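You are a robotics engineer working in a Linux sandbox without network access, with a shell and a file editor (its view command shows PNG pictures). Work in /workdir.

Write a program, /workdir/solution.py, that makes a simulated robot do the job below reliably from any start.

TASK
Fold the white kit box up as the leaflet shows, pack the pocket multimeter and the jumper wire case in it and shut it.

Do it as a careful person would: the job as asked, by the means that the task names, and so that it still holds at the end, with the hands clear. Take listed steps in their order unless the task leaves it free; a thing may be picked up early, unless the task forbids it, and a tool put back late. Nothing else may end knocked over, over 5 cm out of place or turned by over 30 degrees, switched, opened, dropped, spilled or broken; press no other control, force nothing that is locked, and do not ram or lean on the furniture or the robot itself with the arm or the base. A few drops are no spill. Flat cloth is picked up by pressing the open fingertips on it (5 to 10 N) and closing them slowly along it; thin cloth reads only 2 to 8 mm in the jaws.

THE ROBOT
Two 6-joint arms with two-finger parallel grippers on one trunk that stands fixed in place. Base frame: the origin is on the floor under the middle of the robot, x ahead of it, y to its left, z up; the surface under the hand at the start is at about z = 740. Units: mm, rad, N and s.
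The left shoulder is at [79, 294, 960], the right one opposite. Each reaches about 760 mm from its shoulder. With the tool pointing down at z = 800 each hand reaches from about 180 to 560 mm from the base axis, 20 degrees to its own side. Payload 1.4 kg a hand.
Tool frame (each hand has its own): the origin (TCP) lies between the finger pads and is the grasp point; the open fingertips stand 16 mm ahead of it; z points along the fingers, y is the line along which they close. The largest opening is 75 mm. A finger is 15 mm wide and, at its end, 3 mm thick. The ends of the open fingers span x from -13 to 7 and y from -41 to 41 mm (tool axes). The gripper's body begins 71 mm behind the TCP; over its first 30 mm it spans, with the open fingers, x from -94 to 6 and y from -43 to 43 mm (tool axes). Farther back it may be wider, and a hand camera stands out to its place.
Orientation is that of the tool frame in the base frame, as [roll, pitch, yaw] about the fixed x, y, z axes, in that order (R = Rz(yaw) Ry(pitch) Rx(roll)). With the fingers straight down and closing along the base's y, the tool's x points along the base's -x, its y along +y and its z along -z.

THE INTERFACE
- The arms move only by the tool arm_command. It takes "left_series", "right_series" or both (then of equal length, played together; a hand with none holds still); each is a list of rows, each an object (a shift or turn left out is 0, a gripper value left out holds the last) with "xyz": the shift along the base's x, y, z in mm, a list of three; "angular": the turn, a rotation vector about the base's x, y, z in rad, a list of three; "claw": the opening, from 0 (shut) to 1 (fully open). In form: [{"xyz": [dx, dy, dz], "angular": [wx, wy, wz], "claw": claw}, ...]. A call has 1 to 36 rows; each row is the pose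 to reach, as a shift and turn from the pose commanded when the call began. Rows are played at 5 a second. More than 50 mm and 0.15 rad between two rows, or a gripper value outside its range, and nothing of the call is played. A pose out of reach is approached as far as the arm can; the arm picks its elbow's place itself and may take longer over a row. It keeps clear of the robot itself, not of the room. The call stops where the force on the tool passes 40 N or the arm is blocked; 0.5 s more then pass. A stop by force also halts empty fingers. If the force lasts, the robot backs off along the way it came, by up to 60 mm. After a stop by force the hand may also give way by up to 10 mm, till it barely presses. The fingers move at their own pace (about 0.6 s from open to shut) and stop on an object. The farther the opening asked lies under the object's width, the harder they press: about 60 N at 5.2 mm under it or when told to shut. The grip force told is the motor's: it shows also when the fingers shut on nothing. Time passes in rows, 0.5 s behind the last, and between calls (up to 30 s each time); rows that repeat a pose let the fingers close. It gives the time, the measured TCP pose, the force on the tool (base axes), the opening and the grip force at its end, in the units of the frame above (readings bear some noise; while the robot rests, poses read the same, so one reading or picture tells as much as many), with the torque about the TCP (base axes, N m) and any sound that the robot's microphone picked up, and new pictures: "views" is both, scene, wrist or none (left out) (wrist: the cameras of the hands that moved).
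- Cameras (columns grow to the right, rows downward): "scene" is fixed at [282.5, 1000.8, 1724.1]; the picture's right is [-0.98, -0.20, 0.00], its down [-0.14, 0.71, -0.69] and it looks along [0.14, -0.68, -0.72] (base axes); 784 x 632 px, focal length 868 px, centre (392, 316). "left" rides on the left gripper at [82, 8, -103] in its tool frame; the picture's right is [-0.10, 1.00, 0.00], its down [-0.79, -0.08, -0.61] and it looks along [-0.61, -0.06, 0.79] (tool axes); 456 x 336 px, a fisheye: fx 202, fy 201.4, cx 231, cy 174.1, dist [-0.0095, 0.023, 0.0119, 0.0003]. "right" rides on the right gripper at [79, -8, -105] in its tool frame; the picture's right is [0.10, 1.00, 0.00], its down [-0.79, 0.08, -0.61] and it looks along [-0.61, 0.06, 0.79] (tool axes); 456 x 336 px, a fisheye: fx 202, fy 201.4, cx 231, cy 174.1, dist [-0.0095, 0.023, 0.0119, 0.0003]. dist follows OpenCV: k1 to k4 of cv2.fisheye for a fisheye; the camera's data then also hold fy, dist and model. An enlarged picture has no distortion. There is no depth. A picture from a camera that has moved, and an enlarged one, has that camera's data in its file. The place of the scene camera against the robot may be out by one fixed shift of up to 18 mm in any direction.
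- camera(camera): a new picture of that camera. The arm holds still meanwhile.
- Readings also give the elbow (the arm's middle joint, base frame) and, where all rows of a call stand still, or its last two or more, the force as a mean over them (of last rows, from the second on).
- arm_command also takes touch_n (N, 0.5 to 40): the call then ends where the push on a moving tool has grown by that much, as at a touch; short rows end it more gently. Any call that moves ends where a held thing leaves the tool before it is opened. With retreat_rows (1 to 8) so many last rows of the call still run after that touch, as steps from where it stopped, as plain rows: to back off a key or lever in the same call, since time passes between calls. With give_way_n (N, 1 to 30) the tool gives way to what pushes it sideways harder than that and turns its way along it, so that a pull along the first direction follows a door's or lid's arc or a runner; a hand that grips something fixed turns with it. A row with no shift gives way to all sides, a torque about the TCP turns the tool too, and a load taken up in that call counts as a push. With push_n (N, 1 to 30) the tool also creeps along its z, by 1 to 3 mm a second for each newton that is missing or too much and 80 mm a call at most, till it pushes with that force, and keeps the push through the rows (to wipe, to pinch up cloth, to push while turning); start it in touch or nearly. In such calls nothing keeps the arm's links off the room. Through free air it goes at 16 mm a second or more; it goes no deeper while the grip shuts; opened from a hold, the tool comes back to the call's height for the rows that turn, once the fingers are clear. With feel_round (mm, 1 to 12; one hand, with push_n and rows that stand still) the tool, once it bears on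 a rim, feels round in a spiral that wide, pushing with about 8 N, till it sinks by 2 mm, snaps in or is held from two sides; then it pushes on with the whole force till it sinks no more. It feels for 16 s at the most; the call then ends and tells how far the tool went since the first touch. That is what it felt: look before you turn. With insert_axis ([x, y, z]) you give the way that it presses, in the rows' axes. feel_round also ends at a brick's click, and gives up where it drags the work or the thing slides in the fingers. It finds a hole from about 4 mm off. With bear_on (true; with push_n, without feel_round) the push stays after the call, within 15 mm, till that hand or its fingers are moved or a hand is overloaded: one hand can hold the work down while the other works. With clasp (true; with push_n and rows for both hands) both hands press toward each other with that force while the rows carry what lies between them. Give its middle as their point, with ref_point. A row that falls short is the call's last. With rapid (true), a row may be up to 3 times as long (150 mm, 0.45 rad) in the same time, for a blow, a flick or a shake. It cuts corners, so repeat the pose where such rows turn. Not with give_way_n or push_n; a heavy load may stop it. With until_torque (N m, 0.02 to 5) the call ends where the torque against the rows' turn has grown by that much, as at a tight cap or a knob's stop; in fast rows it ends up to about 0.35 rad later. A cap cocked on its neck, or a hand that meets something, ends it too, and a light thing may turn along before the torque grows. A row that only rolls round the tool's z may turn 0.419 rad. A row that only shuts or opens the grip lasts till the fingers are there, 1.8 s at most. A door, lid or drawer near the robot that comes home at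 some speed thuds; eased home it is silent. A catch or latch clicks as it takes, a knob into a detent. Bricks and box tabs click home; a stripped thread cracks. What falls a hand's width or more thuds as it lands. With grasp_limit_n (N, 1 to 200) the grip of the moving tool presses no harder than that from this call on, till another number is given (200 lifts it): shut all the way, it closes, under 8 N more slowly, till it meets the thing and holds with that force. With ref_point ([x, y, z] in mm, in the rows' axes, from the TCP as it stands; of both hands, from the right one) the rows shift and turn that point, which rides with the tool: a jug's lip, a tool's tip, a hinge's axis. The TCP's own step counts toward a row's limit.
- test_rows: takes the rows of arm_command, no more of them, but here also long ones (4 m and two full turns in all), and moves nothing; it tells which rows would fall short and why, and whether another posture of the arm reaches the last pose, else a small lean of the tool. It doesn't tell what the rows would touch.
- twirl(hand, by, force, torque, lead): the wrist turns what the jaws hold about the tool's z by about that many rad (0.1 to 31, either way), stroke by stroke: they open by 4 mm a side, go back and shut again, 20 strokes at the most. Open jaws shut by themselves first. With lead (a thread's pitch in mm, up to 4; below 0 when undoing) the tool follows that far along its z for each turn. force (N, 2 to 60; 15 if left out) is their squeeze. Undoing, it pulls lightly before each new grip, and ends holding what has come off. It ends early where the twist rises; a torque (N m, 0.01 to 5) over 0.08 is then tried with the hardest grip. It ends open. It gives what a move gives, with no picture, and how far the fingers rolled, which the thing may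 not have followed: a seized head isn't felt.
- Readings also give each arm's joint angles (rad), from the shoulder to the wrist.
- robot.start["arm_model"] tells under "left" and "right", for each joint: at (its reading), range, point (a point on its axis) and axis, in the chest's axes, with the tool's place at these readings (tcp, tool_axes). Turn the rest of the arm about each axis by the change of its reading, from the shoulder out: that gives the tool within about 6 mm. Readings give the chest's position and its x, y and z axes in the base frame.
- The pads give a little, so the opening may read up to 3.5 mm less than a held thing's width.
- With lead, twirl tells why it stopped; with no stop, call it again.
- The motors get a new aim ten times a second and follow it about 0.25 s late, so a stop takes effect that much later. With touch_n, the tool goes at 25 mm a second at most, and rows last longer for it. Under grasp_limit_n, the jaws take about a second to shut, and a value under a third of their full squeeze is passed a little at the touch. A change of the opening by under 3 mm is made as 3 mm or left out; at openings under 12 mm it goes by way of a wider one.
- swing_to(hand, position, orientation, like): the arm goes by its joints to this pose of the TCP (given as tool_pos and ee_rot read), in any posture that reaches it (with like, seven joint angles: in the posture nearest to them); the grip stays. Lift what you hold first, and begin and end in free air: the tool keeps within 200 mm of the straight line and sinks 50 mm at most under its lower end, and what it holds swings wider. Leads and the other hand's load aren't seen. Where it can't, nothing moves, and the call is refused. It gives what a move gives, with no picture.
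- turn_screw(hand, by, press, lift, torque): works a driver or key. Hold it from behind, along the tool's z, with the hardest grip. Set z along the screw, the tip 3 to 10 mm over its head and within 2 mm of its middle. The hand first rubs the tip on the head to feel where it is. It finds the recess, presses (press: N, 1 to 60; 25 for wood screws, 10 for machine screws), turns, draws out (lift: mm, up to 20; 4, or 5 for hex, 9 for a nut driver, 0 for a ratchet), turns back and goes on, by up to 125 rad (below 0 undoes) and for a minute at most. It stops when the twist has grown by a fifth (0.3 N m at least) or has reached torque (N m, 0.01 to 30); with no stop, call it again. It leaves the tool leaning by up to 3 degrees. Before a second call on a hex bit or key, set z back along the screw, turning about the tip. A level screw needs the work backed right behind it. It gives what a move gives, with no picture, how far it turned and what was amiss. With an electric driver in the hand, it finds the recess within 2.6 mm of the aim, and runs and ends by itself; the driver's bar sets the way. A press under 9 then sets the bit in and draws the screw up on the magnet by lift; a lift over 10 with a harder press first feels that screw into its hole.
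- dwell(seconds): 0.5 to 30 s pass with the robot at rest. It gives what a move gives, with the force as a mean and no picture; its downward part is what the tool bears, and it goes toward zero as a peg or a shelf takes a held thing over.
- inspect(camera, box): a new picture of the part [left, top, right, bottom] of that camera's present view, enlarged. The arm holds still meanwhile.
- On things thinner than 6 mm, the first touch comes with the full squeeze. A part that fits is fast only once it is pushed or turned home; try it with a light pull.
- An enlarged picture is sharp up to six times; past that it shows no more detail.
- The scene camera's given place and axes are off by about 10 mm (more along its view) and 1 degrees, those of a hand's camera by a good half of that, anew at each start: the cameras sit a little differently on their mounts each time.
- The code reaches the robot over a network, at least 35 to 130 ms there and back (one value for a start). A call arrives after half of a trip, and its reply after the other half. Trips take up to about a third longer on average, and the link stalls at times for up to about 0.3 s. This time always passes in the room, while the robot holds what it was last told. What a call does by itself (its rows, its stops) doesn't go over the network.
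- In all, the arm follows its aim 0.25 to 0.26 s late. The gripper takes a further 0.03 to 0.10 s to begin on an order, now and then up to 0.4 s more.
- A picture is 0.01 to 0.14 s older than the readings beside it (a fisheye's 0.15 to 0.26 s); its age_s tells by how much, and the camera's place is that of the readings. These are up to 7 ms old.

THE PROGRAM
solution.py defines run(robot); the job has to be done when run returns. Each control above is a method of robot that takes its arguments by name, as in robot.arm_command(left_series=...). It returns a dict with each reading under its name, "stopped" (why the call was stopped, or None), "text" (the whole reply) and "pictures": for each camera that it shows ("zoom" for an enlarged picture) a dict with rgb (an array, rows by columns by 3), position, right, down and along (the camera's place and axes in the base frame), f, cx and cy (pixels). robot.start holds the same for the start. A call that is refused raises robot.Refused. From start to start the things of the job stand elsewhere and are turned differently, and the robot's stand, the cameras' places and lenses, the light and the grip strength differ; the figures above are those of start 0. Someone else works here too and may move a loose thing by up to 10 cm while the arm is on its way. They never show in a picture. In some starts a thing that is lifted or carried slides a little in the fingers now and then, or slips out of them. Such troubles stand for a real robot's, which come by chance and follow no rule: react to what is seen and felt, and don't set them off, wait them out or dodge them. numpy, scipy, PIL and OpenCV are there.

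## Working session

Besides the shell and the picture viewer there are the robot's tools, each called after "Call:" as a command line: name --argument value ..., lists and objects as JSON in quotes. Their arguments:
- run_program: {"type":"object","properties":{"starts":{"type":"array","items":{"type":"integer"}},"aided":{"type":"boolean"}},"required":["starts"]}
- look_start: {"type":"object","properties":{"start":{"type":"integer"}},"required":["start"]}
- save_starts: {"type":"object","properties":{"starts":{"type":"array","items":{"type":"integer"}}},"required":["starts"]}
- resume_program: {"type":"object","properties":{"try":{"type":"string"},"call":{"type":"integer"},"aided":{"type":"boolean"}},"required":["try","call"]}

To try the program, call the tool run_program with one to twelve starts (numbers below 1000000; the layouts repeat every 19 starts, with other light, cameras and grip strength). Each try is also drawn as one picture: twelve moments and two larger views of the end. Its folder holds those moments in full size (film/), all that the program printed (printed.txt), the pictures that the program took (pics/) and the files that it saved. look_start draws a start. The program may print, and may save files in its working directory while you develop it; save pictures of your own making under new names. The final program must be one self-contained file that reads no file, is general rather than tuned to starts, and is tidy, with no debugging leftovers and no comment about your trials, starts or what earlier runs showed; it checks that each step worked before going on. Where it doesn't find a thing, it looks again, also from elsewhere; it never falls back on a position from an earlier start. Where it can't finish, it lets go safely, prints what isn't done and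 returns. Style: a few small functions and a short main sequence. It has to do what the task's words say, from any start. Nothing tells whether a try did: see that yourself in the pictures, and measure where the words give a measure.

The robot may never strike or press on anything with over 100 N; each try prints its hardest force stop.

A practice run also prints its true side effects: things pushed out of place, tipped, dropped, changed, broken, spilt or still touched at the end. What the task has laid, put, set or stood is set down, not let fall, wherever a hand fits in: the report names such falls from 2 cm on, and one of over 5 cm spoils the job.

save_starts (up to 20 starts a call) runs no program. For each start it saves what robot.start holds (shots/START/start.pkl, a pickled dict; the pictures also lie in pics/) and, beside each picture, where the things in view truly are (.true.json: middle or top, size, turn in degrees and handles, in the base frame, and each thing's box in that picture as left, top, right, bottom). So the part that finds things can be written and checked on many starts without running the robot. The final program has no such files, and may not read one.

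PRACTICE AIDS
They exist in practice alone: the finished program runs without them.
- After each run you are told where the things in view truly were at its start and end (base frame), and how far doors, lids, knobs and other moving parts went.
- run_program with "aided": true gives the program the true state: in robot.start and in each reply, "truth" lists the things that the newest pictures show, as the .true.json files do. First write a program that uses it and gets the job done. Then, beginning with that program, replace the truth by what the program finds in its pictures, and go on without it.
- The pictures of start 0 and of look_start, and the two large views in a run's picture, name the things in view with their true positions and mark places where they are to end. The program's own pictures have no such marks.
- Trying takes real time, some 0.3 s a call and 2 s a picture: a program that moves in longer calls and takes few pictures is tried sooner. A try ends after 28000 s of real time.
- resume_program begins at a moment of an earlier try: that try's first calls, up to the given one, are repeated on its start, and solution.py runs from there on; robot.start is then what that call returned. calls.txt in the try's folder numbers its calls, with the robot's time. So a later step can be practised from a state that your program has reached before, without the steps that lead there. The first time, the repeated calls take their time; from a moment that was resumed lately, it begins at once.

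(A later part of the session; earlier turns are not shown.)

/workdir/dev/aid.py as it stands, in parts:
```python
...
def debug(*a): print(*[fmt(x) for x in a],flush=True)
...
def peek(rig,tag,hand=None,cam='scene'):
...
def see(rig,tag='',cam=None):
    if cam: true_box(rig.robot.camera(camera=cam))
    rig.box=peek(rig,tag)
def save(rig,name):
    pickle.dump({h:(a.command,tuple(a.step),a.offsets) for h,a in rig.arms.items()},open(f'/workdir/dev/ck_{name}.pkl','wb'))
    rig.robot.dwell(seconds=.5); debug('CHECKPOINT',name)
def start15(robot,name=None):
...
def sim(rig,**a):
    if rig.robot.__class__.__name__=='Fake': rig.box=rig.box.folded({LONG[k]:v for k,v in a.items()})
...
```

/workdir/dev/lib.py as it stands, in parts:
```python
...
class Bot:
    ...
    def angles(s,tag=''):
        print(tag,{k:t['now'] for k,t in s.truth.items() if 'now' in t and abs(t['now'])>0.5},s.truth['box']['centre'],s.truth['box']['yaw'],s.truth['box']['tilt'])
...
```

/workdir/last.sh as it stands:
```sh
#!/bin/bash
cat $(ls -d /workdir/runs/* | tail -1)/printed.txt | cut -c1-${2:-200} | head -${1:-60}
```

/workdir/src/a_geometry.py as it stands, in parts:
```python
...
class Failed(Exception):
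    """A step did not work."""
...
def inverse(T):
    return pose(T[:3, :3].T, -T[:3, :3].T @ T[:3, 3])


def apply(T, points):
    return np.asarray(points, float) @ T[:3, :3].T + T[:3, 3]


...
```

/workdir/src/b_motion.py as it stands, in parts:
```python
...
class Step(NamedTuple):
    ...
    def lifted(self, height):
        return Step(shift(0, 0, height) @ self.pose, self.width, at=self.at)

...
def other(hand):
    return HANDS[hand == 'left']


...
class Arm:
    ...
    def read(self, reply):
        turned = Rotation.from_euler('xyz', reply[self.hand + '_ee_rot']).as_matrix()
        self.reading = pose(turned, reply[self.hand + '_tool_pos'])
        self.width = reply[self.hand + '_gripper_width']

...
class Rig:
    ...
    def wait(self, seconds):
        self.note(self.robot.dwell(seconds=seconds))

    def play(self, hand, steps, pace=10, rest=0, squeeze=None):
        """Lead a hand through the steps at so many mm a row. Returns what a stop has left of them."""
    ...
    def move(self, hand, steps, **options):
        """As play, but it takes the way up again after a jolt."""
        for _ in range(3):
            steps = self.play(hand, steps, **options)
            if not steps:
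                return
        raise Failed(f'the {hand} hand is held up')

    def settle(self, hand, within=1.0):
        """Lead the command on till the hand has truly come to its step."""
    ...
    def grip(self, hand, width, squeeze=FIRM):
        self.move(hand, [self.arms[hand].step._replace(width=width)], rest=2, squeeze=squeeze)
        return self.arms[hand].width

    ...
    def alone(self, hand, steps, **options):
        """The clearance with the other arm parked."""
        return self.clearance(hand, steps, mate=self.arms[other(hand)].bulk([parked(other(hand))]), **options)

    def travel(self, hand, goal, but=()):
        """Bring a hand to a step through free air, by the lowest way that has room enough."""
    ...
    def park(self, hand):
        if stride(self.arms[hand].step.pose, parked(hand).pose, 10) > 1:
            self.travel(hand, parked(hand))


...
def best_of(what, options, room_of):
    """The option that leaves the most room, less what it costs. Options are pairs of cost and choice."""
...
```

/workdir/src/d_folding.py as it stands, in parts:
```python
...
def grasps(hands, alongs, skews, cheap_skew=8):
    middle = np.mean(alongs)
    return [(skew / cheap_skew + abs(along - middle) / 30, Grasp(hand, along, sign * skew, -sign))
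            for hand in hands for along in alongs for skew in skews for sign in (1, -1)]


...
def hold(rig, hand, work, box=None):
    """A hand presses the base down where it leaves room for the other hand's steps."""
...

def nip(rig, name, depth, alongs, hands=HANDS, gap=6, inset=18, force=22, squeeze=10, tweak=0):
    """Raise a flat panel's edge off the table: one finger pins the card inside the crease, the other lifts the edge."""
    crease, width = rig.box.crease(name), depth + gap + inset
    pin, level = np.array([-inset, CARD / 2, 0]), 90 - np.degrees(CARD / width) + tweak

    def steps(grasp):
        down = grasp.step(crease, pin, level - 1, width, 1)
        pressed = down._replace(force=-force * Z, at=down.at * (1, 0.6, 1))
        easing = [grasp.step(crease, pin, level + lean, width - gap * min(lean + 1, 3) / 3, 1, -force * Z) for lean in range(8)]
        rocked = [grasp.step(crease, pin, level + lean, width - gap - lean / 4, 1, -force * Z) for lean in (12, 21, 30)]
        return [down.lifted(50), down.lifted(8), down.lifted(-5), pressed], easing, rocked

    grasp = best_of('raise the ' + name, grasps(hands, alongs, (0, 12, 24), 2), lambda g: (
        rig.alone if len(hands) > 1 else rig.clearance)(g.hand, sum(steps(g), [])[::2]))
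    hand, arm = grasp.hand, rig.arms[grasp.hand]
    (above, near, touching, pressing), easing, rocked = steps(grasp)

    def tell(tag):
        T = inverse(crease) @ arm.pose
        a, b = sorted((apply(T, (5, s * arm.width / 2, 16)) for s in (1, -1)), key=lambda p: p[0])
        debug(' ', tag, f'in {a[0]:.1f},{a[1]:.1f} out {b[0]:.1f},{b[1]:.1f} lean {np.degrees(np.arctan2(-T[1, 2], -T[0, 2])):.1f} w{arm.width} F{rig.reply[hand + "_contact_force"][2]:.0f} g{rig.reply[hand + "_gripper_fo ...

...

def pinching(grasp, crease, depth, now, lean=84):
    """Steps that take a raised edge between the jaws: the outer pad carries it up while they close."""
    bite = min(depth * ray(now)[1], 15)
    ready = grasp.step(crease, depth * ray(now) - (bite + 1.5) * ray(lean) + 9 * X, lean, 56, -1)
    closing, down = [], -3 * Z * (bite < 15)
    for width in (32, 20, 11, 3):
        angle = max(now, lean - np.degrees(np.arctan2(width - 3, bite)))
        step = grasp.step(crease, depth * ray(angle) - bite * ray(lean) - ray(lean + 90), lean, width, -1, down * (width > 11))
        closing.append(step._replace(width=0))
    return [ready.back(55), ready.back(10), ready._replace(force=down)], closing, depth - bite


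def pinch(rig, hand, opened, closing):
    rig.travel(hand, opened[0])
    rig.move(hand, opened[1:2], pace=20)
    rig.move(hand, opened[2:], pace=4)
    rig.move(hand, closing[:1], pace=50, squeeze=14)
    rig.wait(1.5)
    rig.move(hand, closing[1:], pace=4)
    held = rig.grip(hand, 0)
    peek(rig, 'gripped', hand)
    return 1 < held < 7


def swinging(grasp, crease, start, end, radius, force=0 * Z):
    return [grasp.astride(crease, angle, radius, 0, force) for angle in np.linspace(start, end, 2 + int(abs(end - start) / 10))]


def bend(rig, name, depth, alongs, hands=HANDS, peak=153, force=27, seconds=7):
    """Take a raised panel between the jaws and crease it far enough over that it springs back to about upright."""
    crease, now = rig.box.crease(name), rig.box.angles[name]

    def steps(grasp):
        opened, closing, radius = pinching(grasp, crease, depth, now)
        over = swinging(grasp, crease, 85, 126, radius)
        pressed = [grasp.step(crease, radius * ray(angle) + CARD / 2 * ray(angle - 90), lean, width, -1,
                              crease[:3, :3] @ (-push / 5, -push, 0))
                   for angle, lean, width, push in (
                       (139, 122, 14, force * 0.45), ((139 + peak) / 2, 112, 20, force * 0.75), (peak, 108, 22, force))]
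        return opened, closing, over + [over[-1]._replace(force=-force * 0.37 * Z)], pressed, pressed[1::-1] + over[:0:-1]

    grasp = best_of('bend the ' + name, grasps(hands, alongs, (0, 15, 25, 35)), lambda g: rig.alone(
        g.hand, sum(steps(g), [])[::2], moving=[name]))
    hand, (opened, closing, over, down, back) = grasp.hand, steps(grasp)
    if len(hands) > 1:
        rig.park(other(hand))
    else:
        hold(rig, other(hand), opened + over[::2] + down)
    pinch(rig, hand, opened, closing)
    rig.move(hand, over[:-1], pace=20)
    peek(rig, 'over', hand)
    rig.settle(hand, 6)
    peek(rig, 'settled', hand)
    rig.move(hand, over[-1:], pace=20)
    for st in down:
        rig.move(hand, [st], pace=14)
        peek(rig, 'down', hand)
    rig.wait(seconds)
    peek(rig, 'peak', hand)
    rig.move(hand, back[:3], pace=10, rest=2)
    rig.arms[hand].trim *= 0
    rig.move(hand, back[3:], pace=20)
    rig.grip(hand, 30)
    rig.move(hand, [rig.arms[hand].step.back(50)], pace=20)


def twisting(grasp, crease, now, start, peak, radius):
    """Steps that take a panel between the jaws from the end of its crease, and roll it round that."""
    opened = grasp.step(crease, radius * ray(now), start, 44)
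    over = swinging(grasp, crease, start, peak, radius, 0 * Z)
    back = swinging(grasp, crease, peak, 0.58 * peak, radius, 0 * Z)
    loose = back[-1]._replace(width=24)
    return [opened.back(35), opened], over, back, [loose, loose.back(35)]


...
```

Call:
resume_program --try "058_start15" --call 372 --aided true

```text
start 15: the program ran to its end; ended at 882 s after 80 calls; force stops 0; side effects: none; picture: runs/065_start15/film.png
truly, at the start (base frame, mm): white kit box middle [408.0, 105.0, 741.0], turned 5.0 degrees; pocket multimeter middle [339.0, -268.0, 751.0], turned -165.0 degrees; white kit box inside top [408.0, 107.0, 743.0], turned 5.0 degrees; jumper wire case middle [467.0, -211.0, 749.0], turned 131.0 degrees; white kit box inner wall middle [421.0, -53.0, 741.0], turned to 0.0 degrees (shut 90.0, open 0.0); white kit box wall top middle [419.0, -26.0, 741.0], turned to -0.0 degrees (shut 90.0, open 0.0); white kit box left front ear middle [297.0, -12.0, 741.0], turned to -0.0 degrees (shut 90.0, open 0.0); white kit box lid flap middle [383.0, 405.0, 741.0], turned to 0.0 degrees (shut 90.0, open 0.0); white kit box front wall middle [417.0, 0.0, 741.0], turned to -0.0 degrees (shut 90.0, open 0.0); white kit box left lid wing middle [281.0, 304.0, 741.0], turned to 0.0 degrees (shut 90.0, open 0.0); white kit box lid middle [391.0, 310.0, 741.0], turned to 0.0 degrees (shut 90.0, open 0.0); white kit box right front ear middle [537.0, 8.0, 741.0], turned to -0.0 degrees (shut 90.0, open 0.0); white kit box left back ear middle [280.0, 200.0, 741.0], turned to 0.0 degrees (shut 90.0, open 0.0); white kit box left side middle [288.0, 95.0, 741.0], turned to 0.0 degrees (shut 90.0, open 0.0); white kit box right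 lid wing middle [501.0, 322.0, 741.0], turned to 0.0 degrees (shut 90.0, open 0.0); white kit box back wall middle [399.0, 210.0, 741.0], turned to -0.0 degrees (shut 90.0, open 0.0)
truly, at the end (base frame, mm): white kit box middle [402.0, 63.0, 741.0], turned 0.0 degrees; pocket multimeter middle [339.0, -268.0, 751.0], turned -165.0 degrees; white kit box inside top [402.0, 64.0, 743.0], turned 0.0 degrees; jumper wire case middle [467.0, -211.0, 749.0], turned 131.0 degrees; white kit box lid flap middle [403.0, 362.0, 748.0], turned to 21.0 degrees (shut 90.0, open 0.0); white kit box lid middle [403.0, 268.0, 741.0], turned to -0.0 degrees (shut 90.0, open 0.0); white kit box left lid wing middle [293.0, 271.0, 744.0], turned to 9.5 degrees (shut 90.0, open 0.0); white kit box right lid wing middle [513.0, 270.0, 743.0], turned to 5.1 degrees (shut 90.0, open 0.0); white kit box back wall middle [403.0, 168.0, 741.0], turned to -0.0 degrees (shut 90.0, open 0.0); white kit box left back ear middle [332.0, 142.0, 766.0], turned to 88.0 degrees (shut 90.0, open 0.0); white kit box right back ear middle [473.0, 142.0, 766.0], turned to 86.5 degrees (shut 90.0, open 0.0); white kit box left side middle [305.0, 63.0, 765.0], turned to 88.7 degrees (shut 90.0, open 0.0); white kit box right side middle [499.0, 62.0, 765.0], turned to 88.6 degrees (shut 90.0, open 0.0); white kit box inner wall middle [402.0, -12.0, 767.0], turned to 100.8 degrees (shut 90.0, open 0.0); white kit box wall top middle [402.0, -16.0, 789.0], turned to 78.2 degrees (shut 90.0, open 0.0); white kit box front wall middle [402.0, -19.0, 765.0], turned to 89.5 degrees (shut 90.0, open 0.0)
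truly, parts that move: white kit box inner wall turns from 90 (shut) to 0 (open) degrees: 0 at the start, 0 to 100.8 on the way, 100.8 at the end; white kit box wall top turns from 90 (shut) to 0 (open) degrees: -0 at the start, -0 to 78.3 on the way, 78.2 at the end; white kit box left front ear turns from 90 (shut) to 0 (open) degrees: -0 at the start, -0 to 89.6 on the way, 89.6 at the end; white kit box lid flap turns from 90 (shut) to 0 (open) degrees: 0 at the start, 0 to 43.9 on the way, 21 at the end; white kit box front wall turns from 90 (shut) to 0 (open) degrees: -0 at the start, -0 to 89.5 on the way, 89.5 at the end; white kit box left lid wing turns from 90 (shut) to 0 (open) degrees: 0 at the start, 0 to 29.5 on the way, 9.5 at the end; white kit box lid turns from 90 (shut) to 0 (open) degrees: 0 at the start, -0.1 to 0.1 on the way, -0 at the end; white kit box right front ear turns from 90 (shut) to 0 (open) degrees: -0 at the start, -0 to -0 on the way, -0 at the end
,-2.6 lean 91.6 w52.3 F21 g7
   in -14.9,-3.9 out 37.3,-1.7 lean 92.4 w52.3 F22 g7
   in -15.0,-3.8 out 37.1,-0.9 lean 93.3 w52.2 F22 g6
   in -15.0,-3.9 out 37.1,-0.1 lean 94.2 w52.2 F21 g6
   in -16.3,-4.7 out 33.2,3.4 lean 99.3 w50.2 F23 g13
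   in -16.9,-4.4 out 14.7,5.2 lean 106.9 w33.0 F22 g0
   in -18.9,-5.3 out -18.9,-5.3 lean 112.7 w0.0 F21 g13
[815.1] rocked False 402,62,-0.3 | l [ 72.9 224.6 -3.8][ 72.9 224.6 -3.8] e[-21.4 1.4 -17.4][-0.1 4.5 0.3] w0.0 F[-2 0 21]
[818.6] --> 402,62,-0.2 rlw=5
plan raise the left lid wing left -80 0 -1 19.0 strain
  near in -18.1,8.6 out 43.6,4.7 lean 86.4 w61.8 F-0 g0
  touch in -20.0,0.9 out 41.7,-3.1 lean 86.2 w61.8 F11 g0
  press in -13.7,-2.1 out 47.6,-4.5 lean 87.8 w61.3 F24 g0
   in -9.1,-3.2 out 44.7,-4.4 lean 88.7 w53.8 F21 g8
   in -11.2,-2.7 out 42.4,-3.8 lean 88.9 w53.6 F22 g8
   in -10.6,-2.8 out 43.0,-2.4 lean 90.4 w53.6 F22 g8
   in -10.3,-2.8 out 43.1,-1.7 lean 91.2 w53.4 F22 g8
   in -11.4,-2.5 out 42.0,-0.4 lean 92.2 w53.4 F23 g7
   in -11.9,-2.0 out 41.4,1.0 lean 93.2 w53.4 F22 g7
   in -11.9,-2.0 out 41.2,1.9 lean 94.1 w53.3 F22 g6
   in -10.8,-2.7 out 42.0,2.3 lean 95.5 w53.1 F24 g10
   in -13.7,-2.0 out 38.1,7.1 lean 99.9 w52.6 F24 g9
   in -14.5,-2.1 out 34.1,14.5 lean 108.9 w51.4 F22 g6
   in -14.5,-2.1 out 5.9,7.7 lean 115.6 w22.6 F20 g0
[844.4] rocked False 402,62,-0.2 rlw=5| l [-97.7 196.1 9.1][-77.3 196.3 -0.6] e[ 7.5 0.9 -9.6][ 0.7 -1.7 0.3] w22.6 F[ 0 0 20]
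[847.1] --> 402,62,-0.2 rlw=5 llw=10
plan raise the lid flap left 0 0 -1 53.4 strain
  near in -18.2,9.1 out 44.1,4.9 lean 86.1 w62.4 F0 g0
  touch in -18.5,0.7 out 43.8,-3.5 lean 86.1 w62.4 F4 g0
  press in -15.9,-2.9 out 46.2,-5.2 lean 87.9 w62.2 F23 g0
   in -15.1,-3.1 out 45.3,-5.1 lean 88.1 w60.5 F22 g6
   in -16.9,-3.6 out 41.0,-5.4 lean 88.2 w57.9 F23 g10
   in -17.2,-3.5 out 40.7,-4.6 lean 88.8 w57.9 F22 g9
   in -17.5,-3.4 out 40.4,-3.4 lean 89.9 w57.9 F24 g9
   in -17.3,-3.4 out 40.4,-2.3 lean 91.1 w57.8 F25 g9
   in -17.4,-3.2 out 40.4,-1.6 lean 91.6 w57.8 F22 g9
   in -17.6,-3.3 out 40.1,-0.6 lean 92.6 w57.8 F24 g8
   in -17.6,-3.2 out 39.9,0.4 lean 93.6 w57.6 F23 g8
   in -17.9,-2.9 out 38.1,5.6 lean 98.7 w56.6 F23 g10
   in -19.3,-2.7 out 33.1,14.0 lean 107.7 w55.0 F23 g7
   in -19.7,-2.6 out 27.3,20.9 lean 116.7 w52.5 F24 g7
[877.7] rocked True 402,62,-0.2 rlw=5 llw=10| l [ -6.8 309.1 22.3][ -6.7 262.1 -1.3] e[-0.3 0.4 -3.5][-0.5 -0. 0.1] w52.5 F[-2 2 24]
[880.4] --> 402,63,-0.2 rlw=5 llw=10 lfp=21
CHECKPOINT nipped
```

```bash
cd /workdir; ./last.sh 24; grep -n dwell runs/065_start15/calls.txt | tail -4; tail -2 runs/065_start15/calls.txt
```

```text
[771.8] start 358,93,0.3 
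plan move the box left -35 0 -1 28.9 joints
[793.2] carried 402,62,-0.3 
CHECKPOINT carried
plan raise the right lid wing left 65 0 -1 27.6 strain
  near in -18.9,10.0 out 43.0,5.6 lean 85.9 w62.1 F1 g0
  touch in -17.9,0.9 out 44.0,-3.3 lean 86.1 w62.1 F2 g0
  press in -18.5,-3.6 out 43.0,-7.4 lean 86.4 w61.6 F21 g0
   in -14.5,-4.0 out 38.0,-6.5 lean 87.3 w52.6 F22 g9
   in -14.6,-4.1 out 37.9,-5.6 lean 88.4 w52.5 F22 g8
   in -14.7,-4.2 out 37.8,-4.6 lean 89.5 w52.5 F23 g8
   in -14.9,-4.0 out 37.5,-3.3 lean 90.8 w52.5 F21 g7
   in -15.3,-4.0 out 37.0,-2.6 lean 91.6 w52.3 F21 g7
   in -14.9,-3.9 out 37.3,-1.7 lean 92.4 w52.3 F22 g7
   in -15.0,-3.8 out 37.1,-0.9 lean 93.3 w52.2 F22 g6
   in -15.0,-3.9 out 37.1,-0.1 lean 94.2 w52.2 F21 g6
   in -16.3,-4.7 out 33.2,3.4 lean 99.3 w50.2 F23 g13
   in -16.9,-4.4 out 14.7,5.2 lean 106.9 w33.0 F22 g0
   in -18.9,-5.3 out -18.9,-5.3 lean 112.7 w0.0 F21 g13
[815.1] rocked False 402,62,-0.3 | l [ 72.9 224.6 -3.8][ 72.9 224.6 -3.8] e[-21.4 1.4 -17.4][-0.1 4.5 0.3] w0.0 F[-2 0 21]
[818.6] --> 402,62,-0.2 rlw=5
plan raise the left lid wing left -80 0 -1 19.0 strain
  near in -18.1,8.6 out 43.6,4.7 lean 86.4 w61.8 F-0 g0
  touch in -20.0,0.9 out 41.7,-3.1 lean 86.2 w61.8 F11 g0
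372:372 771.8 s dwell
384:384 794.4 s dwell
447:447 877.7 s dwell
452:452 881.7 s dwell
451 880.6 s camera
452 881.7 s dwell
```

```bash
cd /workdir; python - <<'E'
p='src/d_folding.py'; s=open(p).read()
a=s.index('def nip('); b=s.index('def pinching(')
s=s[:a]+'''def nip(rig, name, depth, alongs, hands=HANDS, gap=6, inset=20, force=24, squeeze=12, tweak=0):
    """Raise a flat panel's edge off the table: one finger pins the card inside the crease, the other lifts the edge.

    A first small lift leaves the edge a little up, so that the second gets a good hold of it."""
    crease, width = rig.box.crease(name), min(depth + gap + inset, WIDEST - 1)
    pin, level = np.array([depth + gap - width, CARD / 2, 0]), 90 - np.degrees(CARD / width) + tweak

    def steps(grasp):
        down = grasp.step(crease, pin, level - 1, width, 1)
        pressed = down._replace(force=-force * Z, at=down.at * (1, 0.65, 1))
        rocked = [grasp.step(crease, pin, level + lean, width - gap * min(lean + 1, 3) / 3 - lean / 4, 1, -force * Z)
                  for lean in (0, 2, 5, 14, 23, 32)]
        return [down.lifted(50), down.lifted(8), down.lifted(-5), pressed], rocked

    grasp = best_of('raise the ' + name, grasps(hands, alongs, (0, 12, 24), 2), lambda g: (
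        rig.alone if len(hands) > 1 else rig.clearance)(g.hand, sum(steps(g), [])[1::2]))
    hand, arm = grasp.hand, rig.arms[grasp.hand]
    (above, near, touching, pressing), rocked = steps(grasp)

    def tell(tag):
        T = inverse(crease) @ arm.pose
        a, b = sorted((apply(T, (5, s * arm.width / 2, 16)) for s in (1, -1)), key=lambda p: p[0])
        debug(' ', tag, f'in {a[0]:.1f},{a[1]:.1f} out {b[0]:.1f},{b[1]:.1f} lean {np.degrees(np.arctan2(-T[1, 2], -T[0, 2])):.1f} w{arm.width} F{rig.reply[hand + "_contact_force"][2]:.0f} g{rig.reply[hand + "_gripper_force"]:.0f}')

    def lift(steps, seconds):
        shut = [step._replace(width=0) for step in steps]
        rig.play(hand, shut[:3], pace=4, squeeze=squeeze)
        tell('eased')
        for step in shut[3:]:
            if arm.width > depth - 4:
                rig.play(hand, [step], pace=12)
                tell('rocked')
        if arm.width > depth - 4:
            rig.wait(seconds)
        held = arm.width > depth - 4
        rig.play(hand, [arm.step._replace(width=min(arm.width + 8, WIDEST))], rest=1)
        return held

    if len(hands) > 1:
        rig.park(other(hand))
    rig.travel(hand, above)
    for _ in range(4):
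        rig.move(hand, [near], pace=20, rest=1, squeeze=FIRM)
        rig.settle(hand)
        rig.move(hand, [touching], pace=4)
        rig.move(hand, [pressing], pace=14)
        tell('press')
        held = lift(rocked[:4], 2)
        peek(rig, f'first {held}', None, hand)
        if held:
            rig.move(hand, [pressing._replace(width=min(arm.width + 3, WIDEST))], pace=14)
            tell('again')
            held = lift(rocked, 3)
        rig.move(hand, [arm.step.lifted(0), arm.step.lifted(45)], pace=20)
        arm.trim *= 0
        if held:
            return
        rig.move(hand, [above], pace=20)
    raise Failed(f'the {name} will not come off the table')


'''+s[b:]
open(p,'w').write(s)
E
cat > solution.py <<'E'
exec(open('/workdir/dev/aid.py').read())
HIDE+='rs ls lfe rfe fw wt iw rbe lbe'.split()
def run(robot):
    rig=start15(robot,'carried'); sim(rig,rs=89,ls=89,rfe=90,rbe=88,lfe=90,lbe=88,fw=90,iw=90,wt=90)
    for e,k,al,peak in (('right lid wing','rlw',(50,65,80),158),('left lid wing','llw',(-50,-65,-80),158),('lid flap','lfp',(-30,0,30),170)):
        nip(rig,e,38.2,al,['left']); see(rig,'-->','left'); sim(rig,**{k:16})
    save(rig,'nipped')
E

```

```text
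(no output)
```

Call:
resume_program --try "065_start15" --call 384 --aided true

```text
start 15: the program crashed; ended at 921 s after 76 calls; force stops 0; side effects: none; picture: runs/066_start15/film.png
truly, at the start (base frame, mm): white kit box middle [408.0, 105.0, 741.0], turned 5.0 degrees; pocket multimeter middle [339.0, -268.0, 751.0], turned -165.0 degrees; white kit box inside top [408.0, 107.0, 743.0], turned 5.0 degrees; jumper wire case middle [467.0, -211.0, 749.0], turned 131.0 degrees; white kit box inner wall middle [421.0, -53.0, 741.0], turned to 0.0 degrees (shut 90.0, open 0.0); white kit box wall top middle [419.0, -26.0, 741.0], turned to -0.0 degrees (shut 90.0, open 0.0); white kit box left front ear middle [297.0, -12.0, 741.0], turned to -0.0 degrees (shut 90.0, open 0.0); white kit box lid flap middle [383.0, 405.0, 741.0], turned to 0.0 degrees (shut 90.0, open 0.0); white kit box front wall middle [417.0, 0.0, 741.0], turned to -0.0 degrees (shut 90.0, open 0.0); white kit box left lid wing middle [281.0, 304.0, 741.0], turned to 0.0 degrees (shut 90.0, open 0.0); white kit box lid middle [391.0, 310.0, 741.0], turned to 0.0 degrees (shut 90.0, open 0.0); white kit box right front ear middle [537.0, 8.0, 741.0], turned to -0.0 degrees (shut 90.0, open 0.0); white kit box left back ear middle [280.0, 200.0, 741.0], turned to 0.0 degrees (shut 90.0, open 0.0); white kit box left side middle [288.0, 95.0, 741.0], turned to 0.0 degrees (shut 90.0, open 0.0); white kit box right lid wing middle [501.0, 322.0, 741.0], turned to 0.0 degrees (shut 90.0, open 0.0); white kit box back wall middle [399.0, 210.0, 741.0], turned to -0.0 degrees (shut 90.0, open 0.0)
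truly, at the end (base frame, mm): white kit box middle [397.0, 63.0, 742.0], turned 1.0 degrees; pocket multimeter middle [339.0, -268.0, 751.0], turned -165.0 degrees; white kit box inside top [397.0, 65.0, 743.0], turned 1.0 degrees; jumper wire case middle [467.0, -211.0, 749.0], turned 131.0 degrees; white kit box right lid wing middle [502.0, 273.0, 750.0], turned to 27.4 degrees (shut 90.0, open 0.0); white kit box lid middle [394.0, 268.0, 741.0], turned to 0.0 degrees (shut 90.0, open 0.0); white kit box right back ear middle [467.0, 144.0, 766.0], turned to 86.4 degrees (shut 90.0, open 0.0); white kit box back wall middle [395.0, 168.0, 742.0], turned to -0.0 degrees (shut 90.0, open 0.0); white kit box lid flap middle [392.0, 364.0, 742.0], turned to 0.3 degrees (shut 90.0, open 0.0); white kit box right side middle [494.0, 65.0, 765.0], turned to 88.6 degrees (shut 90.0, open 0.0); white kit box left back ear middle [325.0, 141.0, 766.0], turned to 87.9 degrees (shut 90.0, open 0.0); white kit box left lid wing middle [283.0, 269.0, 742.0], turned to 0.8 degrees (shut 90.0, open 0.0); leaflet middle [732.0, 170.0, 873.0], turned -79.0 degrees; white kit box left side middle [300.0, 61.0, 765.0], turned to 88.7 degrees (shut 90.0, open 0.0); white kit box inner wall middle [399.0, -12.0, 767.0], turned to 100.8 degrees (shut 90.0, open 0.0); white kit box wall top middle [399.0, -15.0, 789.0], turned to 78.1 degrees (shut 90.0, open 0.0)
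truly, parts that move: white kit box inner wall turns from 90 (shut) to 0 (open) degrees: 0 at the start, 0 to 100.8 on the way, 100.8 at the end; white kit box wall top turns from 90 (shut) to 0 (open) degrees: -0 at the start, -0 to 78.3 on the way, 78.1 at the end; white kit box left front ear turns from 90 (shut) to 0 (open) degrees: -0 at the start, -0 to -0 on the way, -0 at the end; white kit box lid flap turns from 90 (shut) to 0 (open) degrees: 0 at the start, 0 to 0.3 on the way, 0.3 at the end; white kit box front wall turns from 90 (shut) to 0 (open) degrees: -0 at the start, -0 to 89.5 on the way, 89.5 at the end; white kit box left lid wing turns from 90 (shut) to 0 (open) degrees: 0 at the start, 0 to 0.8 on the way, 0.8 at the end; white kit box lid turns from 90 (shut) to 0 (open) degrees: 0 at the start, -0.1 to 0.1 on the way, 0 at the end; white kit box right front ear turns from 90 (shut) to 0 (open) degrees: -0 at the start, -0 to -0 on the way, -0 at the end
23 g0
  eased in -18.9,-5.2 out 35.6,-3.1 lean 92.2 w54.6 F25 g13
  rocked in -20.5,-5.4 out 32.2,5.2 lean 101.4 w53.8 F24 g9
  rocked in -22.5,-5.4 out 26.6,12.4 lean 109.8 w52.2 F24 g9
STOP stopped in row 5 (left hand): the arm was blocked (hand on something outside); the commanded pose is now the measured one []
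  rocked in 1.8,6.4 out 28.8,24.1 lean 123.3 w32.3 F0 g0
  press in -17.5,-4.0 out 46.1,-7.6 lean 86.7 w63.7 F24 g0
  eased in -14.0,-4.3 out 30.5,-2.9 lean 91.8 w44.5 F24 g12
  rocked in -17.1,-4.9 out 25.7,3.2 lean 100.7 w43.5 F24 g7
[843.5] first True 400,60,0.4 rlw=20
  again in -12.5,-4.5 out 40.5,-7.4 lean 86.8 w53.1 F24 g0
  eased in -11.0,-4.0 out 29.8,-2.6 lean 92.0 w40.8 F25 g12
  rocked in -13.9,-5.1 out 25.2,2.3 lean 100.8 w39.8 F24 g7
  rocked in -13.8,-5.2 out 20.9,7.1 lean 109.6 w36.8 F20 g8
STOP stopped in row 5 (left hand): the arm was blocked (hand on something outside); the commanded pose is now the measured one []
  rocked in 1.9,4.6 out 28.6,21.3 lean 122.0 w31.4 F1 g4
  press in -18.0,-3.7 out 45.3,-7.7 lean 86.3 w63.4 F24 g0
  eased in -13.3,-4.4 out 29.7,-3.1 lean 91.8 w43.0 F25 g9
  rocked in -16.2,-5.1 out 25.0,2.1 lean 99.9 w41.8 F25 g10
[875.0] first True 399,64,0.1 rlw=27
  again in -11.9,-4.2 out 39.8,-7.5 lean 86.4 w51.8 F25 g0
  eased in -9.8,-4.6 out 29.2,-3.3 lean 91.9 w39.0 F24 g10
  rocked in -12.4,-5.3 out 24.3,1.5 lean 100.4 w37.4 F24 g10
  rocked in -11.7,-5.2 out 20.0,6.5 lean 110.4 w33.8 F21 g7
  press in -17.0,-3.9 out 47.1,-7.2 lean 87.0 w64.2 F25 g0
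  eased in -15.3,-4.5 out 26.9,-3.3 lean 91.6 w42.2 F24 g11
  rocked in -17.3,-5.1 out 22.6,2.3 lean 100.5 w40.6 F24 g10
[906.5] first True 398,64,0.4 rlw=28
  again in -13.6,-4.3 out 37.2,-7.5 lean 86.4 w50.9 F23 g0
  eased in -11.6,-4.1 out 26.2,-2.8 lean 91.9 w37.8 F23 g10
  rocked in -13.4,-4.9 out 21.5,1.6 lean 100.7 w35.5 F24 g8
  rocked in -13.1,-5.7 out 17.2,5.1 lean 109.6 w32.2 F21 g7
Traceback (most recent call last):
  File "solution.py", line 6, in run
    nip(rig,e,38.2,al,['left']); see(rig,'-->','left'); sim(rig,**{k:16})
    ~~~^^^^^^^^^^^^^^^^^^^^^^^^
  File "/workdir/src/d_folding.py", line 136, in nip
    raise Failed(f'the {name} will not come off the table')
<run_path>.Failed: the right lid wing will not come off the table
```

```bash
cd /workdir; ./last.sh 24
```

```text
[794.4] start 402,62,-0.3 
plan raise the right lid wing left 80 0 -1 15.7 strain
  press in -20.4,-4.3 out 43.2,-7.9 lean 86.7 w63.7 F24 g0
  eased in -19.7,-5.2 out 35.5,-3.0 lean 92.3 w55.2 F24 g11
  rocked in -21.3,-5.2 out 31.8,5.5 lean 101.4 w54.1 F24 g14
[812.5] first True 403,62,-0.3 rlw=7
  again in -17.6,-4.7 out 46.9,-7.6 lean 87.4 w64.6 F23 g0
  eased in -18.9,-5.2 out 35.6,-3.1 lean 92.2 w54.6 F25 g13
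  rocked in -20.5,-5.4 out 32.2,5.2 lean 101.4 w53.8 F24 g9
  rocked in -22.5,-5.4 out 26.6,12.4 lean 109.8 w52.2 F24 g9
STOP stopped in row 5 (left hand): the arm was blocked (hand on something outside); the commanded pose is now the measured one []
  rocked in 1.8,6.4 out 28.8,24.1 lean 123.3 w32.3 F0 g0
  press in -17.5,-4.0 out 46.1,-7.6 lean 86.7 w63.7 F24 g0
  eased in -14.0,-4.3 out 30.5,-2.9 lean 91.8 w44.5 F24 g12
  rocked in -17.1,-4.9 out 25.7,3.2 lean 100.7 w43.5 F24 g7
[843.5] first True 400,60,0.4 rlw=20
  again in -12.5,-4.5 out 40.5,-7.4 lean 86.8 w53.1 F24 g0
  eased in -11.0,-4.0 out 29.8,-2.6 lean 92.0 w40.8 F25 g12
  rocked in -13.9,-5.1 out 25.2,2.3 lean 100.8 w39.8 F24 g7
  rocked in -13.8,-5.2 out 20.9,7.1 lean 109.6 w36.8 F20 g8
STOP stopped in row 5 (left hand): the arm was blocked (hand on something outside); the commanded pose is now the measured one []
  rocked in 1.9,4.6 out 28.6,21.3 lean 122.0 w31.4 F1 g4
  press in -18.0,-3.7 out 45.3,-7.7 lean 86.3 w63.4 F24 g0
  eased in -13.3,-4.4 out 29.7,-3.1 lean 91.8 w43.0 F25 g9
```

```bash
cd /workdir; python - <<'E'
p='src/d_folding.py'; s=open(p).read()
s=s.replace("for lean in (0, 2, 5, 14, 23, 32)]","for lean in (0, 2, 5, 14, 23)]")
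s=s.replace("sum(steps(g), [])[1::2]))","sum(steps(g), [])[::2]))")
s=s.replace("arm.width > depth - 4","arm.width > depth - 12")
open(p,'w').write(s)
E
cat > solution.py <<'E'
exec(open('/workdir/dev/aid.py').read())
HIDE+='rs ls lfe rfe fw wt iw rbe lbe'.split()
def run(robot):
    rig=start15(robot,'carried'); sim(rig,rs=89,ls=89,rfe=90,rbe=88,lfe=90,lbe=88,fw=90,iw=90,wt=90)
    for e,k,al,peak in (('right lid wing','rlw',(50,65,80),158),('left lid wing','llw',(-50,-65,-80),158),('lid flap','lfp',(-30,0,30),170)):
        nip(rig,e,38.2,al,['left']); see(rig,'-->','left'); sim(rig,**{k:16})
    save(rig,'nipped')
    for e,k,al,peak in (('right lid wing','rlw',(50,65,80),158),('left lid wing','llw',(-50,-65,-80),158),('lid flap','lfp',(-30,0,30),170)):
        bend(rig,e,38.2,al,['left'],peak=peak,force=12); see(rig,'==>','left'); sim(rig,**{k:94})
    save(rig,'flaps')
E
cat > /workdir/go.sh <<'E'
#!/bin/bash
d=$(ls -d /workdir/runs/* | tail -1); echo $d; grep -v "^  \(press\|eased\|rocked\|again\)" $d/printed.txt | cut -c1-${2:-190} | head -${1:-60}; grep -B1 -A0 dwell $d/calls.txt | tail -0
E
chmod +x go.sh
```

```text
(no output)
```

Call:
resume_program --try "065_start15" --call 384 --aided true

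```text
start 15: the program ran to its end; ended at 1044 s after 149 calls; force stops 0; side effects: kit box is still touched; picture: runs/067_start15/film.png
truly, at the start (base frame, mm): white kit box middle [408.0, 105.0, 741.0], turned 5.0 degrees; pocket multimeter middle [339.0, -268.0, 751.0], turned -165.0 degrees; white kit box inside top [408.0, 107.0, 743.0], turned 5.0 degrees; jumper wire case middle [467.0, -211.0, 749.0], turned 131.0 degrees; white kit box inner wall middle [421.0, -53.0, 741.0], turned to 0.0 degrees (shut 90.0, open 0.0); white kit box wall top middle [419.0, -26.0, 741.0], turned to -0.0 degrees (shut 90.0, open 0.0); white kit box left front ear middle [297.0, -12.0, 741.0], turned to -0.0 degrees (shut 90.0, open 0.0); white kit box lid flap middle [383.0, 405.0, 741.0], turned to 0.0 degrees (shut 90.0, open 0.0); white kit box front wall middle [417.0, 0.0, 741.0], turned to -0.0 degrees (shut 90.0, open 0.0); white kit box left lid wing middle [281.0, 304.0, 741.0], turned to 0.0 degrees (shut 90.0, open 0.0); white kit box lid middle [391.0, 310.0, 741.0], turned to 0.0 degrees (shut 90.0, open 0.0); white kit box right front ear middle [537.0, 8.0, 741.0], turned to -0.0 degrees (shut 90.0, open 0.0); white kit box left back ear middle [280.0, 200.0, 741.0], turned to 0.0 degrees (shut 90.0, open 0.0); white kit box left side middle [288.0, 95.0, 741.0], turned to 0.0 degrees (shut 90.0, open 0.0); white kit box right lid wing middle [501.0, 322.0, 741.0], turned to 0.0 degrees (shut 90.0, open 0.0); white kit box back wall middle [399.0, 210.0, 741.0], turned to -0.0 degrees (shut 90.0, open 0.0)
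truly, at the end (base frame, mm): white kit box middle [401.0, 64.0, 741.0], turned 0.0 degrees; pocket multimeter middle [339.0, -268.0, 751.0], turned -165.0 degrees; white kit box inside top [401.0, 65.0, 743.0], turned 0.0 degrees; jumper wire case middle [467.0, -211.0, 749.0], turned 131.0 degrees; white kit box left back ear middle [331.0, 143.0, 765.0], turned to 87.8 degrees (shut 90.0, open 0.0); white kit box left side middle [304.0, 64.0, 765.0], turned to 88.7 degrees (shut 90.0, open 0.0); white kit box lid flap middle [401.0, 344.0, 761.0], turned to 94.1 degrees (shut 90.0, open 0.0); white kit box back wall middle [401.0, 169.0, 741.0], turned to 0.1 degrees (shut 90.0, open 0.0); white kit box lid middle [401.0, 269.0, 742.0], turned to -0.1 degrees (shut 90.0, open 0.0); white kit box inner wall middle [401.0, -11.0, 767.0], turned to 101.1 degrees (shut 90.0, open 0.0); white kit box right back ear middle [472.0, 143.0, 766.0], turned to 86.3 degrees (shut 90.0, open 0.0); white kit box front wall middle [401.0, -18.0, 765.0], turned to 89.5 degrees (shut 90.0, open 0.0); white kit box wall top middle [401.0, -15.0, 789.0], turned to 77.9 degrees (shut 90.0, open 0.0); white kit box right lid wing middle [496.0, 272.0, 759.0], turned to 81.2 degrees (shut 90.0, open 0.0); white kit box right side middle [498.0, 64.0, 765.0], turned to 88.6 degrees (shut 90.0, open 0.0); white kit box left lid wing middle [292.0, 272.0, 747.0], turned to 16.3 degrees (shut 90.0, open 0.0)
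truly, parts that move: white kit box inner wall turns from 90 (shut) to 0 (open) degrees: 0 at the start, 0 to 101.1 on the way, 101.1 at the end; white kit box wall top turns from 90 (shut) to 0 (open) degrees: -0 at the start, -0 to 78.3 on the way, 77.9 at the end; white kit box left front ear turns from 90 (shut) to 0 (open) degrees: -0 at the start, -0 to -0 on the way, -0 at the end; white kit box lid flap turns from 90 (shut) to 0 (open) degrees: 0 at the start, 0 to 158.3 on the way, 94.1 at the end; white kit box front wall turns from 90 (shut) to 0 (open) degrees: -0 at the start, -0 to 89.5 on the way, 89.5 at the end; white kit box left lid wing turns from 90 (shut) to 0 (open) degrees: 0 at the start, 0 to 34.9 on the way, 16.3 at the end; white kit box lid turns from 90 (shut) to 0 (open) degrees: 0 at the start, -0.2 to 1.3 on the way, -0.1 at the end; white kit box right front ear turns from 90 (shut) to 0 (open) degrees: -0 at the start, -0 to 89.9 on the way, 89.9 at the end
5] down 401,64,0.1 rlw=167 llw=15 lfp=16| l [ 56. 224.8 7.1][ 36.9 225. 0.4] e[-12.8 1.9 -9.9][ 0.2 2.7 -0.3] w20.3 F[4 0 7]
[938.2] down 401,64,0.1 rlw=167 llw=15 lfp=16| l [ 56.3 225.2 5.2][ 34.9 225.4 -0.9] e[-10.4 2.3 -7.8][ 0.3 2. -0.3] w22.2 F[ 5 -1 12]
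[945.9] peak 401,64,0.1 rlw=167 llw=15 lfp=16| l [ 56.1 225.2 5.1][ 34.8 225.4 -1. ] e[-10.5 2.3 -7.9][ 0.3 2. -0.2] w22.2 F[ 3 -1 12]
[956.7] ==> 401,64,0.1 rlw=81 llw=15 lfp=16
plan bend the left lid wing left -65 0 -1 36.7 strain
[974.6] gripped 401,64,0.1 rlw=81 llw=16 lfp=16| l [-95. 210.9 30.7][-95. 210.9 30.7] e[-0.9 0.6 0.9][ 0.1 -0.3 0.1] w0.0 F[ 0 0 -1]
[978.4] over 401,64,0.1 rlw=81 llw=16 lfp=16| l [-74.1 211.4 26.1][-74.1 211.4 26.1] e[1. 1.3 1.7][-0.2 -0.4 0.3] w0.0 F[ 1 -1 0]
[978.4] settled 401,64,0.1 rlw=81 llw=16 lfp=16| l [-74.1 211.4 26.1][-74.1 211.4 26.1] e[1. 1.3 1.7][-0.2 -0.4 0.3] w0.0 F[ 1 -1 0]
[980.6] down 401,64,0.1 rlw=81 llw=16 lfp=16| l [-62.5 214.6 9.8][-50.3 214.8 2.8] e[ 8.5 4.3 -10.9][ 1. -2.1 0.4] w14.1 F[3 1 0]
[982.7] down 401,64,0.1 rlw=81 llw=16 lfp=16| l [-66. 214.7 8.2][-47.9 214.8 1.1] e[ 2.1 4.2 -9.1][ 1.5 -0.5 -0.1] w19.4 F[-2 0 6]
[983.8] down 401,64,0.1 rlw=81 llw=16 lfp=16| l [-68. 215. 7.1][-47.3 215. 0.3] e[-1.9 4.4 -6.4][ 1.6 0.1 -0.4] w21.8 F[-3 1 10]
[991.5] peak 401,64,0.1 rlw=81 llw=16 lfp=16| l [-68. 215. 7.1][-47.2 215. 0.3] e[-1.9 4.4 -6.4][ 1.6 0.1 -0.4] w21.9 F[-2 0 9]
[1001.1] ==> 401,64,0.1 rlw=81 llw=16 lfp=16
plan bend the lid flap left 0 0 -1 40.5 right lid wing
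[1015.9] gripped 401,64,0.1 rlw=81 llw=16 lfp=82| l [ -7. 287.6 29.5][ -7. 285. 29.7] e[-0.5 2.2 0.7][0.1 0.2 0.1] w2.6 F[1 1 0]
[1019.8] over 401,64,0.1 l=1 rlw=81 llw=16 lfp=122| l [ -8.1 267.6 27.7][ -8.1 265.5 26.1] e[-1.5 1.1 3.2][-0.4 0.4 0.3] w2.6 F[-2 1 1]
[1019.8] settled 401,64,0.1 l=1 rlw=81 llw=16 lfp=122| l [ -8.1 267.6 27.7][ -8.1 265.5 26.1] e[-1.5 1.1 3.2][-0.4 0.4 0.3] w2.6 F[-2 1 1]
[1021.9] down 401,64,0.1 rlw=81 llw=16 lfp=132| l [ -7.7 263.4 18.5][ -7.6 251.4 10.8] e[-1. 1.3 -2.4][0.4 0.3 0.4] w14.2 F[0 1 3]
[1024.1] down 401,64,0.1 rlw=81 llw=16 lfp=158| l [ -7.7 257.4 8.8][ -7.7 238.4 1.2] e[-1.1 -0.4 -6. ][-0.1 0.2 0.1] w20.5 F[0 2 5]
[1025.7] down 401,64,0.1 rlw=81 llw=16 lfp=158| l [ -7.6 258.9 7.4][ -7.6 237.8 0.1] e[-1.1 3.6 -0.8][1.2 0.2 0.1] w22.4 F[ 1 3 12]
[1033.3] peak 401,64,0.1 rlw=81 llw=16 lfp=158| l [ -7.6 258.9 7.4][ -7.6 237.8 0.1] e[-1.1 3.6 -0.8][1.2 0.2 0.1] w22.4 F[ 0 2 12]
[1042.9] ==> 401,64,0.1 rlw=81 llw=16 lfp=94
CHECKPOINT flaps
```

```bash
cd /workdir; ./go.sh 24
```

```text
/workdir/runs/067_start15
[794.4] start 402,62,-0.3 
plan raise the right lid wing left 65 0 -1 49.7 strain
[811.8] first True 402,62,-0.2 rlw=6
[826.9] --> 402,62,-0.4 rlw=15
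plan raise the left lid wing left -65 0 -1 21.7 stand
[847.5] first True 402,62,-0.1 rlw=15 llw=6
[862.4] --> 401,62,-0.2 rlw=15 llw=15
plan raise the lid flap left 0 0 -1 56.3 strain
[882.5] first True 402,63,-0.1 rlw=15 llw=15 lfp=6
[897.1] --> 401,64,-0.1 rlw=15 llw=15 lfp=16
CHECKPOINT nipped
plan bend the right lid wing left 65 0 -1 42.7 strain
plan hold the box z[0.0, 0.71, -0.71] x[-1.0, 0.0, -0.0] 43.9 base
[925.4] gripped 401,64,-0.1 rlw=67 llw=15 lfp=16| l [105.9 221.8 26.4][100.5 221.8 26.8] e[ 8.4 -1.4 -3.1][-0.3 -1.7 0. ] w5.4 F[ 2 1 -2]
[929.3] over 401,64,0.1 rlw=111 llw=15 lfp=16| l [ 85.9 220.4 31.8][ 81.8 220.4 28.7] e[ 7.5 -2.4 5.5][-0.6 -1.6 -0.1] w5.1 F[3 0 0]
[931.8] settled 401,64,0.1 rlw=126 llw=15 lfp=16| l [ 76.2 222.5 25.1][ 74.7 222.5 24. ] e[-0.6 -0.4 0. ][-0.3 -0.4 0.1] w1.9 F[ 2 -1 1]
[934.1] down 401,64,0.1 rlw=158 llw=15 lfp=16| l [ 62. 223.7 12. ][ 49.7 223.8 5. ] e[-9.9 0.8 -8.7][-0.1 2.2 -0.3] w14.1 F[ 3 -1 3]
[936.5] down 401,64,0.1 rlw=167 llw=15 lfp=16| l [ 56. 224.8 7.1][ 36.9 225. 0.4] e[-12.8 1.9 -9.9][ 0.2 2.7 -0.3] w20.3 F[4 0 7]
[938.2] down 401,64,0.1 rlw=167 llw=15 lfp=16| l [ 56.3 225.2 5.2][ 34.9 225.4 -0.9] e[-10.4 2.3 -7.8][ 0.3 2. -0.3] w22.2 F[ 5 -1 12]
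[945.9] peak 401,64,0.1 rlw=167 llw=15 lfp=16| l [ 56.1 225.2 5.1][ 34.8 225.4 -1. ] e[-10.5 2.3 -7.9][ 0.3 2. -0.2] w22.2 F[ 3 -1 12]
[956.7] ==> 401,64,0.1 rlw=81 llw=15 lfp=16
plan bend the left lid wing left -65 0 -1 36.7 strain
[974.6] gripped 401,64,0.1 rlw=81 llw=16 lfp=16| l [-95. 210.9 30.7][-95. 210.9 30.7] e[-0.9 0.6 0.9][ 0.1 -0.3 0.1] w0.0 F[ 0 0 -1]
[978.4] over 401,64,0.1 rlw=81 llw=16 lfp=16| l [-74.1 211.4 26.1][-74.1 211.4 26.1] e[1. 1.3 1.7][-0.2 -0.4 0.3] w0.0 F[ 1 -1 0]
```

```bash
cd /workdir; python - <<'E'
p='src/d_folding.py'; s=open(p).read()
a=s.index('    def lift(steps, seconds):'); b=s.index('def pinching(')
s=s[:a]+'''    def lift(steps, seconds):
        shut = [step._replace(width=0) for step in steps]
        rig.play(hand, shut[:3], pace=4, squeeze=squeeze)
        if arm.width > depth - 12:
            rig.play(hand, shut[3:], pace=12, rest=5 * seconds)
        tell('rocked')
        held = arm.width > depth - 12
        rig.play(hand, [arm.step._replace(width=min(arm.width + 10, WIDEST))], rest=1)
        return held

    if len(hands) > 1:
        rig.park(other(hand))
    rig.travel(hand, above)
    for _ in range(4):
        rig.move(hand, [near], pace=20, rest=1, squeeze=FIRM)
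        rig.settle(hand)
        rig.move(hand, [touching], pace=4)
        for count in (4, 5, 5):
            rig.move(hand, [pressing._replace(width=min(arm.width + 3, width))], pace=14)
            tell('press')
            held = lift(rocked[:count], 2)
            peek(rig, f'lift {held}', None, hand)
            if not held:
                break
        rig.move(hand, [arm.step.lifted(0), arm.step.lifted(45)], pace=20)
        arm.trim *= 0
        if held:
            return
        rig.move(hand, [above], pace=20)
    raise Failed(f'the {name} will not come off the table')


'''+s[b:]
a=s.index('def bend('); b=s.index('def twisting(')
s=s[:a]+'''def bend(rig, name, depth, alongs, hands=HANDS, peak=153, force=27, seconds=7):
    """Take a raised panel between the jaws and crease it far enough over that it springs back to about upright."""
    crease, now = rig.box.crease(name), rig.box.angles[name]

    def steps(grasp):
        opened, closing, radius = pinching(grasp, crease, depth, now)

        def pressing(angle, lean, width, push):
            return grasp.step(crease, radius * ray(angle) + CARD / 2 * ray(angle - 90), lean, width, -1,
                              crease[:3, :3] @ (-push / 8, -push, 0))

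        over = swinging(grasp, crease, 85, 126, radius)
        lean = min(108, 90 + np.degrees((radius * ray(peak)[1] - 2) / 22))
        down = [over[-1]._replace(force=-force * 0.37 * Z), pressing(139, 122, 14, force * 0.45),
                pressing((139 + peak) / 2, lean + 4, 20, force * 0.75), pressing(peak, lean, 22, force)]
        back = [pressing(140, 108, 26, 2), pressing(115, 100, 30, 0), pressing(80, 92, 34, 0)]
        return opened, closing, over, down, back + [back[-1].back(50)]

    grasp = best_of('bend the ' + name, grasps(hands, alongs, (0, 15, 25, 35)), lambda g: rig.alone(
        g.hand, sum(steps(g), [])[::2], moving=[name]))
    hand, (opened, closing, over, down, back) = grasp.hand, steps(grasp)
    if len(hands) > 1:
        rig.park(other(hand))
    else:
        hold(rig, other(hand), opened + over[::2] + down)
    if not pinch(rig, hand, opened, closing):
        rig.move(hand, [rig.arms[hand].step.back(50)], pace=20)
        return False
    rig.move(hand, over, pace=20)
    rig.settle(hand, 6)
    peek(rig, 'settled', hand, hand)
    rig.arms[hand].trim /= 2
    rig.move(hand, down, pace=14)
    rig.wait(seconds)
    peek(rig, 'peak', hand, hand)
    rig.arms[hand].trim *= 0
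    rig.move(hand, back, pace=14)
    return True


'''+s[b:]
s=s.replace("""    rig.move(hand, opened[1:2], pace=20)
    rig.move(hand, opened[2:], pace=4)
    rig.move(hand, closing[:1], pace=50, squeeze=14)
    rig.wait(1.5)
    rig.move(hand, closing[1:], pace=4)
    held = rig.grip(hand, 0)
    peek(rig, 'gripped', hand)
""","""    rig.move(hand, opened[1:2], pace=20)
    rig.settle(hand, 2)
    rig.move(hand, opened[2:], pace=4)
    rig.move(hand, closing[:1], pace=50, rest=7, squeeze=14)
    rig.move(hand, closing[1:], pace=4)
    rig.arms[hand].trim *= 0
    held = rig.grip(hand, 0)
    peek(rig, 'gripped', hand, hand)
""")
open(p,'w').write(s)
E
cat > solution.py <<'E'
exec(open('/workdir/dev/aid.py').read())
HIDE+='rs ls lfe rfe fw wt iw rbe lbe'.split()
def run(robot):
    rig=start15(robot,'carried'); sim(rig,rs=89,ls=89,rfe=90,rbe=88,lfe=90,lbe=88,fw=90,iw=90,wt=90)
    for e,k,al,peak in (('right lid wing','rlw',(50,65,80),158),('left lid wing','llw',(-50,-65,-80),158),('lid flap','lfp',(-30,0,30),168)):
        nip(rig,e,38.2,al,['left']); see(rig,'-->','left'); sim(rig,**{k:16})
        bend(rig,e,38.2,al,['left'],peak=peak,force=12); see(rig,'==>','left'); sim(rig,**{k:94})
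    save(rig,'flaps')
E

```

```text
(no output)
```

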